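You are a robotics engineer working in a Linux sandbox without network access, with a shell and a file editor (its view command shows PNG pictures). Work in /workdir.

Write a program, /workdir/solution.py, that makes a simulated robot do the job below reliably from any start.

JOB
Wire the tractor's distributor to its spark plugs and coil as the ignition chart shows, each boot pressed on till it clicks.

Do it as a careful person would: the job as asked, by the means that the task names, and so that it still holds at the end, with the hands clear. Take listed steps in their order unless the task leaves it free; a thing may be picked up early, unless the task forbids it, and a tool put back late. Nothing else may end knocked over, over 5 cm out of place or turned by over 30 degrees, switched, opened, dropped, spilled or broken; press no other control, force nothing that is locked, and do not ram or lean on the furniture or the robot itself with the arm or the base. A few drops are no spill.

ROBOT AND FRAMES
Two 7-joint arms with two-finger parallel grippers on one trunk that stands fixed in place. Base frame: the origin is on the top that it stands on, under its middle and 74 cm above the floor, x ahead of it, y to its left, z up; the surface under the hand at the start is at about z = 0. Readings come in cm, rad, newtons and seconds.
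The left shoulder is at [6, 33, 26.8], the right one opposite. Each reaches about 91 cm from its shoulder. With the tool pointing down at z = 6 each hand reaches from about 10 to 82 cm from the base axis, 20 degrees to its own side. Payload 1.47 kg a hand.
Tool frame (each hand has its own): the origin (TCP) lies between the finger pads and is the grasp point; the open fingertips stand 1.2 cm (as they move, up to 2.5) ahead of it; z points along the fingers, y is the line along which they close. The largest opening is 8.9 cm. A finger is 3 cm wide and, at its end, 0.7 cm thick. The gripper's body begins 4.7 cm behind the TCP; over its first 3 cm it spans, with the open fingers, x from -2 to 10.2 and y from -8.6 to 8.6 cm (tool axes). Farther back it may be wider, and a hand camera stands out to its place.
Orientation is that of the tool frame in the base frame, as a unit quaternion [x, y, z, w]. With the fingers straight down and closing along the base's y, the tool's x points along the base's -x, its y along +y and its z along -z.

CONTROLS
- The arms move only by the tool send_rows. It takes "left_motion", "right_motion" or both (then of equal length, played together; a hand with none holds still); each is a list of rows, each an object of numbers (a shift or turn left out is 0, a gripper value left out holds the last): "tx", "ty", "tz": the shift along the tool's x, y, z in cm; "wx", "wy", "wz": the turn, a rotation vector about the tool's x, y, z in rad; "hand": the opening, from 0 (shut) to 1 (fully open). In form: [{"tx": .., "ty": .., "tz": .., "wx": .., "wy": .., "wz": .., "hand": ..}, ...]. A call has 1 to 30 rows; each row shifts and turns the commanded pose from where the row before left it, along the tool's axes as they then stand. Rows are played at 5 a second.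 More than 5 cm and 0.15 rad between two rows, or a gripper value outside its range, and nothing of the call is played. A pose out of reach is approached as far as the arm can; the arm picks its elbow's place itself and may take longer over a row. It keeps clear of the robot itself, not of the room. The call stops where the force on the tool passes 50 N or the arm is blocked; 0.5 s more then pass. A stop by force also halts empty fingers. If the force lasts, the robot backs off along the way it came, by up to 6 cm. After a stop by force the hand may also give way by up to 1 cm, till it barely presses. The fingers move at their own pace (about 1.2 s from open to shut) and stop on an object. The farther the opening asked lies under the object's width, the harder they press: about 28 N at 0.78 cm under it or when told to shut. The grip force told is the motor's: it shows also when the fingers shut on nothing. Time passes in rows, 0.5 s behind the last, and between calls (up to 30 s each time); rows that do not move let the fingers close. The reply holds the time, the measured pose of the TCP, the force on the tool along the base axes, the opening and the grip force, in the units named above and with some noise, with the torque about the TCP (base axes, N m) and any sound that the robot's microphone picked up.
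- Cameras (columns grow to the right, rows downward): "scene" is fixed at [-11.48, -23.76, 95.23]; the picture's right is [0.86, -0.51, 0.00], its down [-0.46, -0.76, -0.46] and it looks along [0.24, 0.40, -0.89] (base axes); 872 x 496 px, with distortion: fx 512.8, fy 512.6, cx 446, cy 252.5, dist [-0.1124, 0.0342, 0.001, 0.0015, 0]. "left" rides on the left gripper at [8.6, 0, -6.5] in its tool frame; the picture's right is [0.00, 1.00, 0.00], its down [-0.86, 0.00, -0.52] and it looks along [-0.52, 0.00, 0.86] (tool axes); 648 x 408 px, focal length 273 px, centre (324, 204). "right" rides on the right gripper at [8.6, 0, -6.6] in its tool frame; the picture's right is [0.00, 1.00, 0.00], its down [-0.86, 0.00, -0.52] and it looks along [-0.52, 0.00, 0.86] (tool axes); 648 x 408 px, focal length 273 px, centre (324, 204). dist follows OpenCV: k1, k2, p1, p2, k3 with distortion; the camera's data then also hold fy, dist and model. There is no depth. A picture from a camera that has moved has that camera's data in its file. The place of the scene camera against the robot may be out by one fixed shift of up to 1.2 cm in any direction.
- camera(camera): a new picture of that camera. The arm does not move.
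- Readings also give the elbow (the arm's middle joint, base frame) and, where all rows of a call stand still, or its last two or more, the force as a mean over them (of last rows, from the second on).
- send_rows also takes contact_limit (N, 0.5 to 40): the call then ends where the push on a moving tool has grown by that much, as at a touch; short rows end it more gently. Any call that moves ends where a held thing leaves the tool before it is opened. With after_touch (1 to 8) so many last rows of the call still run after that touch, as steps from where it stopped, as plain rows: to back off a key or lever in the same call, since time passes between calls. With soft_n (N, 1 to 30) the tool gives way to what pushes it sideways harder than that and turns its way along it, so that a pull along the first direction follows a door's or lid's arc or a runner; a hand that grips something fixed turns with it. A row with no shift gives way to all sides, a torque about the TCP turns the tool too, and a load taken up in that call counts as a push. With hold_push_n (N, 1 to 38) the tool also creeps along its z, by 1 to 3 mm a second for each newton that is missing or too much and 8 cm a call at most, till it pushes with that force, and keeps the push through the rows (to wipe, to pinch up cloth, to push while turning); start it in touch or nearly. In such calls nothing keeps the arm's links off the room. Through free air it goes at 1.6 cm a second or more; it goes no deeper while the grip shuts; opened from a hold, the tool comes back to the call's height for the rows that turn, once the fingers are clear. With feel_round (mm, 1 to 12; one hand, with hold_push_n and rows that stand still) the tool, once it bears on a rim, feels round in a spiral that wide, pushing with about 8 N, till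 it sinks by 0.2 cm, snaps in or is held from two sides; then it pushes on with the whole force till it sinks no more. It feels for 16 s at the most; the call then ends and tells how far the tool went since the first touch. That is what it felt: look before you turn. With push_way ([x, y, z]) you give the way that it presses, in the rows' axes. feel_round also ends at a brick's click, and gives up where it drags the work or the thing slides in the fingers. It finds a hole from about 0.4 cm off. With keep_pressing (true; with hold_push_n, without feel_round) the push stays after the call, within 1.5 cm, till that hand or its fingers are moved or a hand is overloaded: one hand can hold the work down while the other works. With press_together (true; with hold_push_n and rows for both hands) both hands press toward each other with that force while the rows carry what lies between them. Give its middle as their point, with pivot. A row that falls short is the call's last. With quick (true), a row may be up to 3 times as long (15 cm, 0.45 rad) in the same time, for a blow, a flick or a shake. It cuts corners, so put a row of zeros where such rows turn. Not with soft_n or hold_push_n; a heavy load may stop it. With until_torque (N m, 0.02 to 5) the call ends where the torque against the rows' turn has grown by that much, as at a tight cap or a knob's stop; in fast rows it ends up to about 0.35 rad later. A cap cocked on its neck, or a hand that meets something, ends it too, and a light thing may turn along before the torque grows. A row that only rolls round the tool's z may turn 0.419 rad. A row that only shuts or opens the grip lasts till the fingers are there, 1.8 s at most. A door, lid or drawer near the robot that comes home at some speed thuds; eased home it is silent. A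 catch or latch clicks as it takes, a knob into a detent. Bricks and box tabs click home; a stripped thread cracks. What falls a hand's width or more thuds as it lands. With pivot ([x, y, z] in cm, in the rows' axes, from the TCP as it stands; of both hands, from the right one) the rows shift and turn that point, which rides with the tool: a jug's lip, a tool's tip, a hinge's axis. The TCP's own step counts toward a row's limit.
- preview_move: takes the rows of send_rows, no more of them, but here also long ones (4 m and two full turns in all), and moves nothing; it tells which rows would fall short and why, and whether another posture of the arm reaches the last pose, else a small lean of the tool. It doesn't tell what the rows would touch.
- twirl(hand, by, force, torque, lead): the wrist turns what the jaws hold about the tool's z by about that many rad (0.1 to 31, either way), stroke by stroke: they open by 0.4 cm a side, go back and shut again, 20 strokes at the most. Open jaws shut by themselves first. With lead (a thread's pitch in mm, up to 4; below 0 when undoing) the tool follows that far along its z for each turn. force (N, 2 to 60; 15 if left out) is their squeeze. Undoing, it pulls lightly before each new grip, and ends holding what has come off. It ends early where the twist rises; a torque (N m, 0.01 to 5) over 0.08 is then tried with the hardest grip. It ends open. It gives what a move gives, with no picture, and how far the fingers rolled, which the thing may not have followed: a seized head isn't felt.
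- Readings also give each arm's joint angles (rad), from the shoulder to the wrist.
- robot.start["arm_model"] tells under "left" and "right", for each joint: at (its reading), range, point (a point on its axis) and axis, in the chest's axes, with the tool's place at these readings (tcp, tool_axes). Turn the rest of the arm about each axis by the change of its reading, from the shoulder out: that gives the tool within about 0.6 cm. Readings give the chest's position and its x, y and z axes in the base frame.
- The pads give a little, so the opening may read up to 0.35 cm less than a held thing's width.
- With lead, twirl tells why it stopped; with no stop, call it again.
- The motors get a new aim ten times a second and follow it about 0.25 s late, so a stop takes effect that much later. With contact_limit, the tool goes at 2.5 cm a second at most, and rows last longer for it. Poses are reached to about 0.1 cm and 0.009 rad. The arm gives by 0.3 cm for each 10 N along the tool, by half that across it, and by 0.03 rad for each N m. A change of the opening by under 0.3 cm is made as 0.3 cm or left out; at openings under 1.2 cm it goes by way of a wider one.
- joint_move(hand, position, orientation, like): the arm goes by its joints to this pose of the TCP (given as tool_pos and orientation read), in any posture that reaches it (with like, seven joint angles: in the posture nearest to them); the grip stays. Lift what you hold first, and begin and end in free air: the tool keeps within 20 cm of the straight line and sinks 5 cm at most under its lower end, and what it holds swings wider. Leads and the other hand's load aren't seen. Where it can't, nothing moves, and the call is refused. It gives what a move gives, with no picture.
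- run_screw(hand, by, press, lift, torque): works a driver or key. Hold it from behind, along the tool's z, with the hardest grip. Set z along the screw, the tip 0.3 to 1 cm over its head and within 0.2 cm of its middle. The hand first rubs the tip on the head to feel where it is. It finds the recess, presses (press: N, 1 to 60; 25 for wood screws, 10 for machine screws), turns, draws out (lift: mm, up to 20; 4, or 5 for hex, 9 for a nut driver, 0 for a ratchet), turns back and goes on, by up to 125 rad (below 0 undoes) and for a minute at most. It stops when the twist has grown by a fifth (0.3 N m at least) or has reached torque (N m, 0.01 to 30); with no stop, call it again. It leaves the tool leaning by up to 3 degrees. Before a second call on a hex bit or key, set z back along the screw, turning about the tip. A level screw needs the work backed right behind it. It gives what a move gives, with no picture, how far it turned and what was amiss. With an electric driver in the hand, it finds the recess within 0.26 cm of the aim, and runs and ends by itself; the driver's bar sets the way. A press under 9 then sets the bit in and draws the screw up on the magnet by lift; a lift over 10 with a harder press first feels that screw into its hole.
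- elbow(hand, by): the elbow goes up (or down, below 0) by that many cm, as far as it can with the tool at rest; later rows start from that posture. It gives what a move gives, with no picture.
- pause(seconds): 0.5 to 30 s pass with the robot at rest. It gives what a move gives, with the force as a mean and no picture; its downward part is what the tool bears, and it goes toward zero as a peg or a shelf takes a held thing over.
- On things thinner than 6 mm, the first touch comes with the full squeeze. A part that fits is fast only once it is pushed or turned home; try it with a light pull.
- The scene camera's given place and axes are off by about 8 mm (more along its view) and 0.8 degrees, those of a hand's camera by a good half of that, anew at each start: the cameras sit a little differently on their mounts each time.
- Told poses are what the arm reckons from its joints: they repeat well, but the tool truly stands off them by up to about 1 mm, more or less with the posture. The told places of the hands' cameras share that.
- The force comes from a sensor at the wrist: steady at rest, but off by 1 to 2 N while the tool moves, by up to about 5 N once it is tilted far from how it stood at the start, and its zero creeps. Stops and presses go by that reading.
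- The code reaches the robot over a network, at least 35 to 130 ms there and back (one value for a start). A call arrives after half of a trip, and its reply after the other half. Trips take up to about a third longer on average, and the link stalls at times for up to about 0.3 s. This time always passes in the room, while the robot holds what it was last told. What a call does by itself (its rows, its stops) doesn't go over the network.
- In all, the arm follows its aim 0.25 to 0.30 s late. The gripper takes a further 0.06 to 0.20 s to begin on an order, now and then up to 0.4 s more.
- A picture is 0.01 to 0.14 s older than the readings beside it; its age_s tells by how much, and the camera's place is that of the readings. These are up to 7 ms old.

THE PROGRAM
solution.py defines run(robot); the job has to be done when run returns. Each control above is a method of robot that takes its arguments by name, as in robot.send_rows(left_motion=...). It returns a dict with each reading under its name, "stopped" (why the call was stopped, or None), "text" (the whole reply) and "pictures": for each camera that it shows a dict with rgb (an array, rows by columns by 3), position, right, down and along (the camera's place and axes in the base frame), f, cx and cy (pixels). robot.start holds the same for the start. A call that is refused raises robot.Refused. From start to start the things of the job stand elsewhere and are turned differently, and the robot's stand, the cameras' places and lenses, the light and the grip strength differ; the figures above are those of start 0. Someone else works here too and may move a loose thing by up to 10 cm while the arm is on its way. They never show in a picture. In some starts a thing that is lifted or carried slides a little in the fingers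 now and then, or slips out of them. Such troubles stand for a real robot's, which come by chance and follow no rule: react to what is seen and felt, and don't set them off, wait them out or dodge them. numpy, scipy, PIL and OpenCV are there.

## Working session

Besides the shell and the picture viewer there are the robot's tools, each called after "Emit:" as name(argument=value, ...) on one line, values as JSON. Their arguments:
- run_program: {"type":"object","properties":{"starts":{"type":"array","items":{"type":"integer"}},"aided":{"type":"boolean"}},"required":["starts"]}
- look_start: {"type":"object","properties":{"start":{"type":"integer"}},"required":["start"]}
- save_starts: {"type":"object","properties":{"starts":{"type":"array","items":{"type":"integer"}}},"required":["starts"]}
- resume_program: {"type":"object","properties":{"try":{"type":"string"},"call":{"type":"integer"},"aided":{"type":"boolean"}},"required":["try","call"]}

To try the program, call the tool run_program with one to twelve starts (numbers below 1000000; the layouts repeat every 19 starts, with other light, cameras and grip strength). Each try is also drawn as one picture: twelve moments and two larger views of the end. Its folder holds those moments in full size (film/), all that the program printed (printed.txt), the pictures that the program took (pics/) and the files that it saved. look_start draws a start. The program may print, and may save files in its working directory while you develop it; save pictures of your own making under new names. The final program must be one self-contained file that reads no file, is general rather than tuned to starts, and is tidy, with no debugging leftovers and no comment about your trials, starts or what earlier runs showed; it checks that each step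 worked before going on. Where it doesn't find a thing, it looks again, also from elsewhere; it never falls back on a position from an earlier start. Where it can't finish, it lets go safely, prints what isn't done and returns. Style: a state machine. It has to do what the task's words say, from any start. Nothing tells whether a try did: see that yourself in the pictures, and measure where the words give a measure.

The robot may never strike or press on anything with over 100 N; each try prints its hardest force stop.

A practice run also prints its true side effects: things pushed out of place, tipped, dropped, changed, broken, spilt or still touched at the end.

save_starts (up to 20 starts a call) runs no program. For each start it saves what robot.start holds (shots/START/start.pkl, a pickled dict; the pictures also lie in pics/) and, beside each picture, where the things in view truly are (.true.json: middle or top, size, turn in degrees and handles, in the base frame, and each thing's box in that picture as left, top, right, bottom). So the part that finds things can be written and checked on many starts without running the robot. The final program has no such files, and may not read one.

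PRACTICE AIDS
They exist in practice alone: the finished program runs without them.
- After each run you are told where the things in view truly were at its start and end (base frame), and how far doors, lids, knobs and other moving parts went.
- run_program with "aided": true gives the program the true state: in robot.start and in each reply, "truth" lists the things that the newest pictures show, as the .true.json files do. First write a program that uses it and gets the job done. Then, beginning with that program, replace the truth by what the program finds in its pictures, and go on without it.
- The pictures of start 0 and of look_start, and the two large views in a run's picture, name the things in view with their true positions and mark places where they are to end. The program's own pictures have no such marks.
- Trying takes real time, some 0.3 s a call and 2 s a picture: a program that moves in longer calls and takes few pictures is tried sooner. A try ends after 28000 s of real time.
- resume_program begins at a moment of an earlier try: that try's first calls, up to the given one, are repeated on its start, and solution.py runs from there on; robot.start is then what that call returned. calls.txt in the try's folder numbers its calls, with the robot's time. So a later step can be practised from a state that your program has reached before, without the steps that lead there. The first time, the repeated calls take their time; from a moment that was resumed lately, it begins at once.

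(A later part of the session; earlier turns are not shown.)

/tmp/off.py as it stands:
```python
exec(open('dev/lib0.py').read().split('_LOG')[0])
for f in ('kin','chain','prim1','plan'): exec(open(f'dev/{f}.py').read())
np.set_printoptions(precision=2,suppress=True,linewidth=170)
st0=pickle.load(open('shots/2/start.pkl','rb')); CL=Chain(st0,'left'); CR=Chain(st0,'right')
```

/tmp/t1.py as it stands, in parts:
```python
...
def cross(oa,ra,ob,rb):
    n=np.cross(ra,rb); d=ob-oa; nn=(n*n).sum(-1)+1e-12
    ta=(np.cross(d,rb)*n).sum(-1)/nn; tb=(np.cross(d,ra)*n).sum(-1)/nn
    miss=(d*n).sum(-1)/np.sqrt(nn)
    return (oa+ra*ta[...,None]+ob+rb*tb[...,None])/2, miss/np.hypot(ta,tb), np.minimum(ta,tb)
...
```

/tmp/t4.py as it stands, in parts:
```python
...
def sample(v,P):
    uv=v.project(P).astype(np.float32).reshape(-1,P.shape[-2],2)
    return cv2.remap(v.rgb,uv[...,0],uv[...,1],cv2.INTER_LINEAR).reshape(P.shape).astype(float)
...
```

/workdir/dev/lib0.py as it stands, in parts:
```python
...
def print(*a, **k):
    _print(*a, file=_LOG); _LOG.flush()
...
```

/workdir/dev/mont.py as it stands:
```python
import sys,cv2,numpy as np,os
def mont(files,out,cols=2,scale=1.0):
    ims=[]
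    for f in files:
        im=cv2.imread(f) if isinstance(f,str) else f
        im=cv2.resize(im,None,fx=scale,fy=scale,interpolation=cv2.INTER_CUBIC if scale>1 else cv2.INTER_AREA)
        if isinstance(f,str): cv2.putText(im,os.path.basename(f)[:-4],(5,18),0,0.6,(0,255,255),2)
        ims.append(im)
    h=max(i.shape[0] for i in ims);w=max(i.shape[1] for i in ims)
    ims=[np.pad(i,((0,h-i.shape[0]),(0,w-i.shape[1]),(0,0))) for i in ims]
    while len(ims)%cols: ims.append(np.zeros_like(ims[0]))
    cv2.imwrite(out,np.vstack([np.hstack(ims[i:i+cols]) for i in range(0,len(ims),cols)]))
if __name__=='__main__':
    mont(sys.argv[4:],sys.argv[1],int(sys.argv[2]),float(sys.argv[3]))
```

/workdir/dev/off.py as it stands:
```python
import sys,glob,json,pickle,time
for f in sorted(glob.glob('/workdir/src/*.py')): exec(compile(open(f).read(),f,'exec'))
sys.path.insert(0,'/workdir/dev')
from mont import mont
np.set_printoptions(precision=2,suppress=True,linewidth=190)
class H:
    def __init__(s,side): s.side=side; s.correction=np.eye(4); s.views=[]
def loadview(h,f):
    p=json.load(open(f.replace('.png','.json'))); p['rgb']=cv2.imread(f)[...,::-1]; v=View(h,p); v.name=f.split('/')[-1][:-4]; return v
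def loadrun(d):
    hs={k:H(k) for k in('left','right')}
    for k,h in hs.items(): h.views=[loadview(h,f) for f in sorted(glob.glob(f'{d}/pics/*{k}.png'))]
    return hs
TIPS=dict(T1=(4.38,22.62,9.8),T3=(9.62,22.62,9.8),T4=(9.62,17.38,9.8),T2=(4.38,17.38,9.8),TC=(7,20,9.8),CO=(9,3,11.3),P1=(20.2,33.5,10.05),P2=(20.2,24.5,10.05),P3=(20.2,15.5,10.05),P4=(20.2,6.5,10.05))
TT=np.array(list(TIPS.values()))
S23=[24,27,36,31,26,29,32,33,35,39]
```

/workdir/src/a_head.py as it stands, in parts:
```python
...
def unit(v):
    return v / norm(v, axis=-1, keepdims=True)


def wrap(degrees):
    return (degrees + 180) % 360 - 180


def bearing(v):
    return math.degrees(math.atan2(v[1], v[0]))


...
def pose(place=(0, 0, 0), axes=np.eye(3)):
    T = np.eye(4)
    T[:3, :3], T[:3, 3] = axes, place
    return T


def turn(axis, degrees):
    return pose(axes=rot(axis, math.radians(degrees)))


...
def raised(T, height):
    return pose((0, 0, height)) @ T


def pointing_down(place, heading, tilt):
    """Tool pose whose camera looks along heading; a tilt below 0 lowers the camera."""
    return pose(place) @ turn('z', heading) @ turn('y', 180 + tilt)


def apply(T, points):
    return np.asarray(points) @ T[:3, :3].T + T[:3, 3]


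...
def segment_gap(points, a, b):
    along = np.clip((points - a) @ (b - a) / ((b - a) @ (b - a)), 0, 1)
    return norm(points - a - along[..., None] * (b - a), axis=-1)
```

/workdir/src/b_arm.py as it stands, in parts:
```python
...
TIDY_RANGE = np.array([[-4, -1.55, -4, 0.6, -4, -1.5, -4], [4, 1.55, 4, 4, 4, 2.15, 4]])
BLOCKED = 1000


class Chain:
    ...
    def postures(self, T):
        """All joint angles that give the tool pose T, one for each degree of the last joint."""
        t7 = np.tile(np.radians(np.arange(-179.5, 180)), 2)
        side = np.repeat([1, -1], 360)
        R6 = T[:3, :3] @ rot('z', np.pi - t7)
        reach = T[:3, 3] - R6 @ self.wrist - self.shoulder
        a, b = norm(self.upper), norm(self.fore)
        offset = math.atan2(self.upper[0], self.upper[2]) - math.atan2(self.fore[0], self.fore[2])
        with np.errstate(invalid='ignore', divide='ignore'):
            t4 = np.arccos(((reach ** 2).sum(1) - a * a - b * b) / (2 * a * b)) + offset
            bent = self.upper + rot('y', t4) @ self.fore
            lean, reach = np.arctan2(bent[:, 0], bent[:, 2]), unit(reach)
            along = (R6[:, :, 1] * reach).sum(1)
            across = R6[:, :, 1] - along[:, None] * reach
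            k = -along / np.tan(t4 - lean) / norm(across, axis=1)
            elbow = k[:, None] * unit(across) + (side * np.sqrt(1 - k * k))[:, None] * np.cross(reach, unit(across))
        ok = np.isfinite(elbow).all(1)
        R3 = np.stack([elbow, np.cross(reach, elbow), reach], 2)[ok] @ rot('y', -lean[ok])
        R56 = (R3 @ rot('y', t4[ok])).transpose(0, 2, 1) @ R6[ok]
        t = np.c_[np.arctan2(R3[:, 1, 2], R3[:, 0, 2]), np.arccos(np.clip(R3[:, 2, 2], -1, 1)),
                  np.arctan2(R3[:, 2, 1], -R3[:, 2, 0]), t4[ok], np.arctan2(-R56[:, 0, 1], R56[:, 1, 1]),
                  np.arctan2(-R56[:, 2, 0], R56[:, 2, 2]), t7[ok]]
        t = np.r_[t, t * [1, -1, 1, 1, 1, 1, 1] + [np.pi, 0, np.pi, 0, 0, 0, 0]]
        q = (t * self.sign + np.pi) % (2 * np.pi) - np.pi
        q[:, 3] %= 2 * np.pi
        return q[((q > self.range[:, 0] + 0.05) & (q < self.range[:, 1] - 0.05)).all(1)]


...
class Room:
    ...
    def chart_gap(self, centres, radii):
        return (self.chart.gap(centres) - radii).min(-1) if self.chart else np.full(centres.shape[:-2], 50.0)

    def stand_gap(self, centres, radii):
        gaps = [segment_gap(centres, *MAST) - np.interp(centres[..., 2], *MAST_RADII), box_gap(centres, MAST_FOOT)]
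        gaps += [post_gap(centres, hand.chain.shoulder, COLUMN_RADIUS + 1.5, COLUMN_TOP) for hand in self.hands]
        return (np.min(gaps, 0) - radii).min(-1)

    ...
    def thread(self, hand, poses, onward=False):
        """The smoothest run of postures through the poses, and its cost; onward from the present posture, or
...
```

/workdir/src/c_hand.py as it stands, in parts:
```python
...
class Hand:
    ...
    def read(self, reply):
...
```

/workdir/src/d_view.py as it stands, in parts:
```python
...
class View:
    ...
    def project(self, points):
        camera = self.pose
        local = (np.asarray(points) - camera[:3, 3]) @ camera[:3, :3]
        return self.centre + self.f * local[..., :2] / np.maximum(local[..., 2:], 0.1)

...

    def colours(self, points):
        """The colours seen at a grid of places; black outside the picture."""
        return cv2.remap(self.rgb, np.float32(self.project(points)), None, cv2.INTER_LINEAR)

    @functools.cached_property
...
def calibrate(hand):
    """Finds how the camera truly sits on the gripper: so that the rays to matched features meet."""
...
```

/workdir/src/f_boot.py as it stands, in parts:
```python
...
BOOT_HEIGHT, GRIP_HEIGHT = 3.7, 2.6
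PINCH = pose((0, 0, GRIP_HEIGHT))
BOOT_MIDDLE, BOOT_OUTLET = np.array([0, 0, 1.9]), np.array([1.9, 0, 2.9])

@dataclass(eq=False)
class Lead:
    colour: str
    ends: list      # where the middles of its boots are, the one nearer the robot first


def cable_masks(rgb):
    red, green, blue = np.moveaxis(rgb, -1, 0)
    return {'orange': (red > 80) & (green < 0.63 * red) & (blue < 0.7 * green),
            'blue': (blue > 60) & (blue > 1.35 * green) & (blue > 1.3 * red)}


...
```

View /workdir/v/a.png

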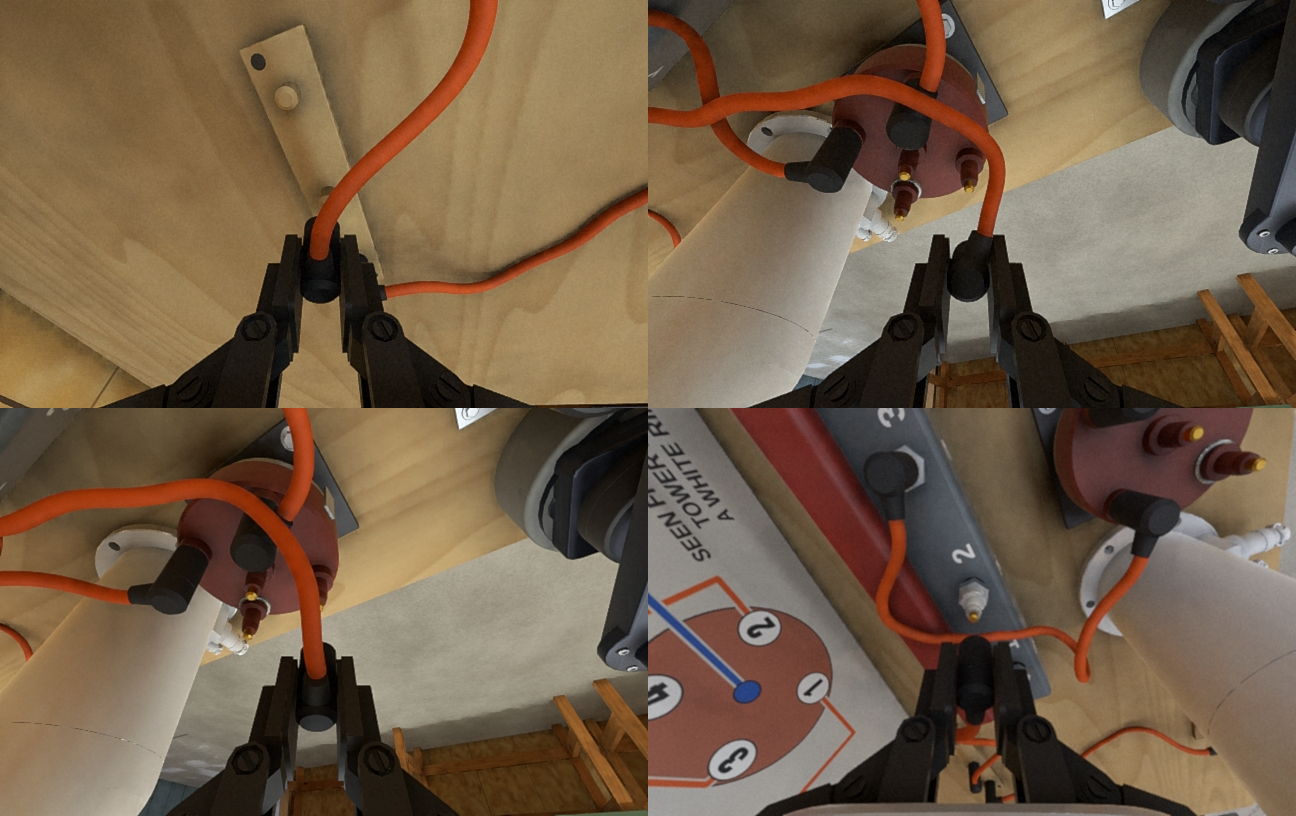

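```bash
cd /workdir && python3 - <<'E'
import re
p='src/b_arm.py'; s=open(p).read()
s=s.replace("""        return q[((q > self.range[:, 0] + 0.05) & (q < self.range[:, 1] - 0.05)).all(1)]
""","""        within = ((q > self.range[:, 0] + 0.05) & (q < self.range[:, 1] - 0.05)).all(1)
        return q[within & (np.abs(q[:, 0] + q[:, 2]) < WINDING)]
""")
s=s.replace("BLOCKED = 1000\n","WINDING = 3.1     # how far the two upright joints of a shoulder may turn the arm together\nBLOCKED = 1000\n")
open(p,'w').write(s)
p='src/d_view.py'; s=open(p).read()
s=s.replace('''    def colours(self, points):
        """The colours seen at a grid of places; black outside the picture."""
        return cv2.remap(self.rgb, np.float32(self.project(points)), None, cv2.INTER_LINEAR)
''','''    def sample(self, image, points, outside=0):
        """The image's values at a grid of places."""
        return cv2.remap(image, np.float32(self.project(points)), None, cv2.INTER_LINEAR, borderValue=outside)

    def colours(self, points):
        return self.sample(self.rgb, points)
''')
open(p,'w').write(s)
p='src/f_boot.py'; s=open(p).read()
s=s.rstrip('\n')+'''


def trace_cable(views, start, colour):
    """Points along the cable that leaves the boot at start: the smooth line that the views bear out best."""
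    gaps = [cv2.distanceTransform(np.uint8(~cable_masks(view.rgb)[colour]), cv2.DIST_L2, 3) for view in views]
    nearness = [np.exp(-gap / 2) for gap in gaps]

    def gain(points):
        seen = np.array([view.sample(near, points[None], np.nan)[0] for view, near in zip(views, nearness)])
        return np.nansum(seen, 0) / (np.isfinite(seen).sum(0) + 1) - 0.35

    ways = unit(np.random.default_rng(0).normal(size=(800, 3)))
    lines = start + ways[:, None] * [[1.5], [3]]
    scores, best = gain(lines[:, -1]), (-np.inf, None)
    for _ in range(round(CABLE_LENGTH / STRIDE)):
        keep = np.argsort(-scores)
        keep = keep[np.sort(np.unique(np.round(2 * lines[keep, -1]), axis=0, return_index=True)[1])[:150]]
        lines, scores = lines[keep], scores[keep]
        best = max(best, (scores[0], lines[0, 1:]), key=lambda pair: pair[0])
        straight = unit(lines[:, -1] - lines[:, -2]) @ ways.T
        i, j = np.nonzero(straight > 0.7)
        lines = np.concatenate([lines[i], lines[i, -1:] + STRIDE * ways[j, None]], 1)
        scores = scores[i] + gain(lines[:, -1]) - (1 - straight[i, j])
    return best[1]


'''
s=s.replace("\n\n\n@dataclass(eq=False)\nclass Lead","\nCABLE_LENGTH, STRIDE = 40, 1.5\n\n\n@dataclass(eq=False)\nclass Lead")
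open(p,'w').write(s)
E
cat > /tmp/t30.py <<'E'
exec(open('/workdir/dev/off.py').read())
for d in sys.argv[1:]:
    hs=loadrun(d)
    n=[int(l.split()[0][1:]) for l in open(d+'/log.txt') if 'study' in l][0]
    cams=[int(l.split()[0]) for l in open(d+'/calls.txt') if 'camera' in l]; k=sum(c<=n for c in cams)
    vs=sorted([v for h in hs.values() for v in h.views if not v.name.startswith('000')],key=lambda v:v.name)[:k]
    for h in hs.values(): h.views=[v for v in vs if v.hand is h]; calibrate(h)
    for y in (47,53,59,-10,-16):
        for x in (2,33):
            t=time.time(); L=trace_cable(vs,np.array([x,y,2.7]),'blue' if y==-16 else 'orange'); print(d[-2:],k,x,y,len(L),L[0],L[-1],unit(L[-1]-L[-2]),'%.1fs'%(time.time()-t))
E
python3 /tmp/t30.py runs/031_start51 runs/031_start58
```

```text
51 12 2 47 23 [ 4.95 46.67  3.16] [31.55 46.95  3.77] [ 0.84 -0.33  0.44] 0.6s
51 12 33 47 23 [30.24 48.16  2.6 ] [ 3.08 47.37  3.2 ] [-0.99  0.16 -0.03] 0.6s
51 12 2 53 23 [ 4.98 52.82  2.99] [31.51 53.13  4.21] [ 0.84 -0.33  0.44] 0.5s
51 12 33 53 27 [30.24 54.16  2.6 ] [ 2.41 58.47 -1.32] [-0.28  0.71 -0.65] 0.6s
51 12 2 59 24 [ 4.94 58.89  3.29] [31.43 58.1   4.94] [ 0.5  -0.61  0.62] 0.5s
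51 12 33 59 25 [30.24 60.16  2.6 ] [ 2.16 62.36  1.28] [-0.39  0.72 -0.57] 0.6s
51 12 2 -10 23 [ 4.89 -9.65  3.44] [31.06 -9.75  4.1 ] [0.86 0.38 0.34] 0.5s
51 12 33 -10 24 [ 30.19 -10.18   3.73] [  3.27 -10.11   3.22] [-0.93 -0.27 -0.25] 0.6s
51 12 2 -16 23 [  4.83 -15.66   3.65] [ 30.75 -15.74   4.09] [0.82 0.43 0.38] 0.5s
51 12 33 -16 23 [ 30.07 -16.44   3.18] [  3.55 -15.96   3.72] [-0.96 -0.24  0.14] 0.6s
58 12 2 47 24 [ 4.95 46.67  3.16] [30.96 45.61  5.21] [ 0.45 -0.69  0.56] 0.5s
58 12 33 47 23 [30.14 47.07  3.59] [ 3.71 47.13  3.77] [-0.85  0.35  0.39] 0.6s
58 12 2 53 23 [ 4.95 52.67  3.16] [31.39 52.66  4.32] [ 0.84 -0.33  0.44] 0.5s
58 12 33 53 27 [30.14 53.07  3.59] [ 1.93 57.8  -1.37] [-0.39  0.61 -0.69] 0.6s
58 12 2 59 24 [ 4.83 58.54  3.57] [30.89 58.15  5.08] [ 0.6  -0.51  0.61] 0.5s
58 12 33 59 26 [30.14 59.07  3.59] [ 2.41 62.46  0.97] [-0.2   0.76 -0.62] 0.6s
58 12 2 -10 23 [ 4.89 -9.65  3.44] [31.22 -9.8   3.89] [0.78 0.41 0.47] 0.5s
58 12 33 -10 24 [ 30.07 -10.44   3.18] [  2.66 -10.64   2.88] [-0.91 -0.34 -0.24] 0.6s
58 12 2 -16 23 [  4.83 -15.66   3.65] [ 31.03 -15.98   3.88] [0.82 0.43 0.38] 0.5s
58 12 33 -16 23 [ 30.07 -16.44   3.18] [  3.92 -16.17   3.54] [-0.88 -0.43  0.21] 0.6s
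```

```bash
cd /workdir && python3 - <<'E'
import re,glob,numpy as np
hs=[]
for f in glob.glob('runs/03[012]*/log.txt'):
    cur=[]
    for l in open(f):
        if re.match(r'#\d+ t=\d+ engage',l): cur=[]
        if re.match(r'#\d+ t=\d+ release',l):
            k=[i for i,(h,z) in enumerate(cur) if z>12 and h<1.75]
            hs.append((cur[k[0]][0] if k else cur[-1][0],cur[-1][0],f[5:16]))
        if 'push' in l: cur+=[(float(a),int(d)) for a,b,c,d in re.findall(r'(-?[\d.]+):(-?\d+),(-?\d+),(-?\d+)',l)]
hs.sort(); print(len(hs),hs[:14]); print(np.percentile([h[0] for h in hs],[10,50,90]),np.percentile([h[1] for h in hs],[0,10,50,90,100]))
E
grep -h "heard" runs/03*/log.txt | sed 's/.*heard//' | sort | uniq -c; grep -h "seated" runs/031*/log.txt | tr -d '[]' | awk '{print $2,$5}' | sort -n | head -8
```

```text
167 [(0.12, 0.12, '032_start70'), (0.21, 0.02, '032_start64'), (0.25, -0.23, '031_start53'), (0.31, -0.1, '032_start66'), (0.31, -0.08, '031_start54'), (0.35, -0.18, '030_start21'), (0.36, -0.25, '031_start58'), (0.4, -0.08, '030_start21'), (0.4, -0.0, '031_start54'), (0.42, 0.21, '031_start57'), (0.43, -0.02, '031_start55'), (0.43, 0.1, '030_start45'), (0.45, -0.09, '030_start40'), (0.49, -0.02, '031_start52')]
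[0.51  0.67  0.984] [-0.35   0.006  0.16   0.364  0.89 ]
    208  None
    194  snap
     27  thud
0.15 0.3
0.38 0.71
0.41 -0.06
0.43 -0.42
0.43 0.4
0.44 0.4
0.45 -0.11
0.45 0.74
```

```bash
cd /workdir && grep -n "WINDING\|def sample\|def trace_cable\|CABLE_LENGTH" src/*.py && cp -r src /tmp/src_before_recovery && cat > src/g_plan.py <<'E'
# ---------------------------------------------------------------- planning a boot's way

SEAT_DEPTH = 2.1        # how far below a terminal's tip the mouth of a seated boot lies
PAD_AHEAD = 1.2         # from the TCP to the middle of the pads when they hold a boot
HOVER = 5.2             # height of a carried boot over its seat
LEANS = [(abs(angle) / 4, pose((0, 0, 1)) @ turn('x', angle) @ pose((0, 0, -1))) for angle in (0, -7, 7, -13, 13)]


@dataclass(eq=False)
class Terminal:
    name: str
    tip: np.ndarray
    boot: np.ndarray = None     # the pose of the boot on it, once that has clicked

    def seat(self, heading):
        return pose(self.tip - [0, 0, SEAT_DEPTH]) @ turn('z', heading)


@dataclass(eq=False)
class Task:
    """One boot that has to go on a terminal."""
    colour: str
    terminal: Terminal
    peg: np.ndarray             # where its middle was at the start
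    place: np.ndarray           # and where that is believed to be now
    mate: 'Task' = None         # the task of the lead's other end
    cable: np.ndarray = None    # points from the mate to this boot, once it has had to be searched for
    awkward: bool = False       # it could not be taken where it lies
    setbacks: int = 0

    @property
    def done(self):
        return self.terminal.boot is not None


@dataclass
class Plan:
    grip: np.ndarray        # the tool's pose in the boot's frame
    lean: np.ndarray        # how the closing fingers tip the boot on its peg
    seat: np.ndarray
    approach: np.ndarray    # postures down to the boot
    carry: np.ndarray       # postures from the lift to above the seat


def outlet_costs(task, terminals, room):
    """How bad each direction of the outlet is, for the cable and for the terminals still to be wired."""
    tip = task.terminal.tip
    if not task.mate.done:
        return {bearing(task.mate.place - tip) + off: (off / 8) ** 2 for off in (0, -15, 15, -30, 30)}
    others = [t for t in terminals if t is not task.terminal]
    tips, bare = np.array([t.tip[:2] for t in others]), np.array([t.boot is None for t in others])
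    near = norm(tips - tip[:2], axis=1)
    columns = np.array([hand.chain.shoulder[:2] for hand in room.hands])
    mate = task.mate.terminal
    costs = {}
    for heading in bearing(tips[near.argmin()] - tip[:2]) + np.arange(0, 360, 15):
        out = apply(task.terminal.seat(heading), (8, 0, 0))[:2]
        lacks = np.r_[4 * (2.3 + bare - segment_gap(tips, tip[:2], out)),
                      4 * (3.5 - segment_gap(tips[bare & (near < 7)], out, mate.tip[:2])),
                      9 - np.minimum(segment_gap(columns, tip[:2], out), segment_gap(columns, out, mate.tip[:2]))]
        costs[heading] = (wrap(heading - bearing(mate.boot[:, 0])) / 30) ** 2 + (np.maximum(lacks, 0) ** 2).sum()
    return costs


def carry_ways(boot, seat, swing, height):
    """Ways for a boot to above its seat, upright and turning by swing: rows of x, y, z and heading."""
    start = apply(boot, PINCH[:3, 3]) - PINCH[:3, 3] + [0, 0, np.clip(height - boot[2, 3], 3, 6)]
    end = seat[:3, 3] + [0, 0, HOVER]
    across = unit(np.cross(end - start, [0, 0, 1]) + 1e-9)
    count = max(2, math.ceil(norm(end - start) / 6), math.ceil(abs(swing) / 22))
    t = np.linspace(0, 1, count + 1)
    for bulge, haste in itertools.product((0, 5, -5, 10, -10, 15, -15, 20, -20), (0, 0.7, -0.7)):
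        places = start + np.outer(t, end - start) + np.outer(4 * t * (1 - t), across * bulge)
        places[1:, 2] = np.interp(norm(places[1:, :2] - start[:2], axis=1), [0, 8], [start[2], max(height, start[2])])
        headings = heading_of(boot) + swing * (t + haste * t * (1 - t))
        yield np.c_[places, headings]


def heading_of(boot):
    """Where the boot's outlet points once it is set upright."""
    return bearing(boot[:3, 0] - boot[2, 0] / (1 + boot[2, 2]) * boot[:3, 2])


def grips_on(boot, hand):
    """The grips by which the hand can take a boot, each with its cost and with how it tips the boot."""
    for side, tilt in itertools.product((0, 180), (0, -15, -25)):
        grip = pointing_down((0, 0, GRIP_HEIGHT), side, tilt) @ pose((0, 0, -PAD_AHEAD))
        cost, lean = min(((hand.room.postures(hand, boot @ T @ grip)[1].min(initial=np.inf) + cost, T)
                          for cost, T in LEANS), key=lambda option: option[0])
        if cost < np.inf:
            yield cost - tilt / 8 + side / 360, grip, lean


def plan_move(hand, boot, seats, height, anchor):
    """The best grip on the boot and way at that height to one of the seats (each with its cost), or None.

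    The lead's other end stays at anchor."""
    room = hand.room
    options = []
    for (at_boot, grip, lean), (cost, seat) in itertools.product(grips_on(boot, hand), seats):
        at_seat = room.postures(hand, seat @ grip)[1].min(initial=np.inf)
        short = wrap(heading_of(seat) - heading_of(boot))
        for swing in (short, short - math.copysign(360, short)):
            if abs(swing) < 250 and at_seat < np.inf:
                options.append((cost + (swing / 180) ** 2 + at_boot + at_seat, grip, lean, seat, swing))

    def roughness(way, grip):
        """A cheap cost of a way, from the gripper's clearance and the cable's stretch alone."""
        tools = [pose(row[:3]) @ turn('z', row[3]) @ grip for row in way]
        centres = np.array([apply(T, BALLS[GRIPPER, 1:4]) for T in tools])
        gaps = np.minimum(room.chart_gap(centres, RADII[GRIPPER]), room.stand_gap(centres, RADII[GRIPPER]) + 1)
        stretch = norm(way[:, :3] + BOOT_MIDDLE - anchor, axis=1)
        return (0.03 * (np.maximum(8 - gaps, 0) ** 2).sum() + 0.05 * norm(np.diff(way[:, :3], axis=0), axis=1).sum()
                + 2 * max(stretch.max() - max(CABLE_LENGTH, stretch[0], stretch[-1]), 0) ** 2), tools

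    trials = []
    for fixed, grip, lean, seat, swing in sorted(options, key=lambda option: option[0])[:30]:
        ways = sorted((roughness(way, grip) for way in carry_ways(boot, seat, swing, height)), key=lambda way: way[0])
        trials += [(fixed + rough + rank / 2, grip, lean, seat, tools) for rank, (rough, tools) in enumerate(ways[:5])]
    best, least = None, np.inf
    for fixed, grip, lean, seat, tools in sorted(trials, key=lambda trial: trial[0]):
        if fixed + 1 > least:
            break
        goal, poised = boot @ lean @ grip, raised(np.eye(4), 4) @ lean @ grip
        approach = [raised(boot @ poised, h) for h in (7, 3.5, 0)] + [goal, raised(goal, 3)]
        ending = [raised(seat @ grip, h) for h in (HOVER, 0, 7)]
        postures, cost = room.thread(hand, approach + tools + ending)
        if fixed + cost / 8 < least:
            best, least = Plan(grip, lean, seat, postures[:3], postures[len(approach):-2]), fixed + cost / 8
    return best


def plan_wiring(hand, boot, task, terminals):
    """The way of the task's boot to its terminal, or None."""
    outlets = outlet_costs(task, terminals, hand.room)
    seats = [(outlets[heading], task.terminal.seat(heading)) for heading in sorted(outlets, key=outlets.get)[:6]]
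    height = task.terminal.tip[2] - SEAT_DEPTH + HOVER + 2.3 * task.mate.done
    return plan_move(hand, boot, seats, height, task.mate.place)


def plan_towing(hand, task, clutter):
    """Where to pinch the task's cable, clear of the clutter, and how to take it from there so that the boot comes to
    lie by its peg. The pinch is given as the pose of a boot with its pinching point there."""
    inward = unit((task.mate.place - task.peg) * [1, 1, 0])
    options = []
    for back in range(3, min(11, len(task.cable) - 1)):
        before, point, after = task.cable[-back - 2:-back + 1]
        crowding = max(4 - norm(clutter - point, axis=1).min(), 0) ** 2 + 10 * unit(before - after)[2] ** 2
        pinch = pose(np.maximum(point, [-np.inf, -np.inf, 1.4])) @ turn('z', bearing(before - after)) @ inv(PINCH)
        seat = pose(task.peg + back * STRIDE * inward) @ turn('z', bearing(inward)) @ inv(PINCH)
        options.append((crowding + back / 4 + hand.chance.uniform(0, 1), pinch, seat))
    for _, pinch, seat in sorted(options, key=lambda option: option[0]):
        plan = plan_move(hand, pinch, [(0, seat)], task.terminal.tip[2] + 3, task.mate.place)
        if plan:
            return pinch, plan
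    return None, None


E
sed -i 's/^CABLE_LENGTH, STRIDE = 40, 1.5/CABLE_LENGTH, STRIDE = 36, 1.5/' src/f_boot.py; sed -n 1,20p src/f_boot.py
```

```text
src/b_arm.py:19:WINDING = 3.1     # how far the two upright joints of a shoulder may turn the arm together
src/b_arm.py:80:        return q[within & (np.abs(q[:, 0] + q[:, 2]) < WINDING)]
src/d_view.py:39:    def sample(self, image, points, outside=0):
src/f_boot.py:15:CABLE_LENGTH, STRIDE = 40, 1.5
src/f_boot.py:174:def trace_cable(views, start, colour):
src/f_boot.py:186:    for _ in range(round(CABLE_LENGTH / STRIDE)):
# ---------------------------------------------------------------- finding the boots and leads

def circles(axis, height, sections):
    """Points on circles round the x or z axis of a boot; each section is a place on that axis and a radius."""
    t = np.linspace(0, 2 * np.pi, 24, endpoint=False)
    points = np.concatenate([np.c_[r * np.cos(t), r * np.sin(t), np.full(24, at)] for at, r in sections])
    return (points if axis == 'z' else points[:, ::-1]) + [0, 0, height]


BOOT_PARTS = (circles('z', 0, [(0, 0.88), (3.45, 0.9), (3.7, 0.7)]), circles('x', 2.9, [(0.5, 0.58), (1.9, 0.45)]))
CABLE_ROOT = circles('x', 2.9, [(1.9, 0.35)])
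BOOT_HEIGHT, GRIP_HEIGHT = 3.7, 2.6
PINCH = pose((0, 0, GRIP_HEIGHT))
BOOT_MIDDLE, BOOT_OUTLET = np.array([0, 0, 1.9]), np.array([1.9, 0, 2.9])
CABLE_LENGTH, STRIDE = 36, 1.5


@dataclass(eq=False)
class Lead:
    colour: str
```

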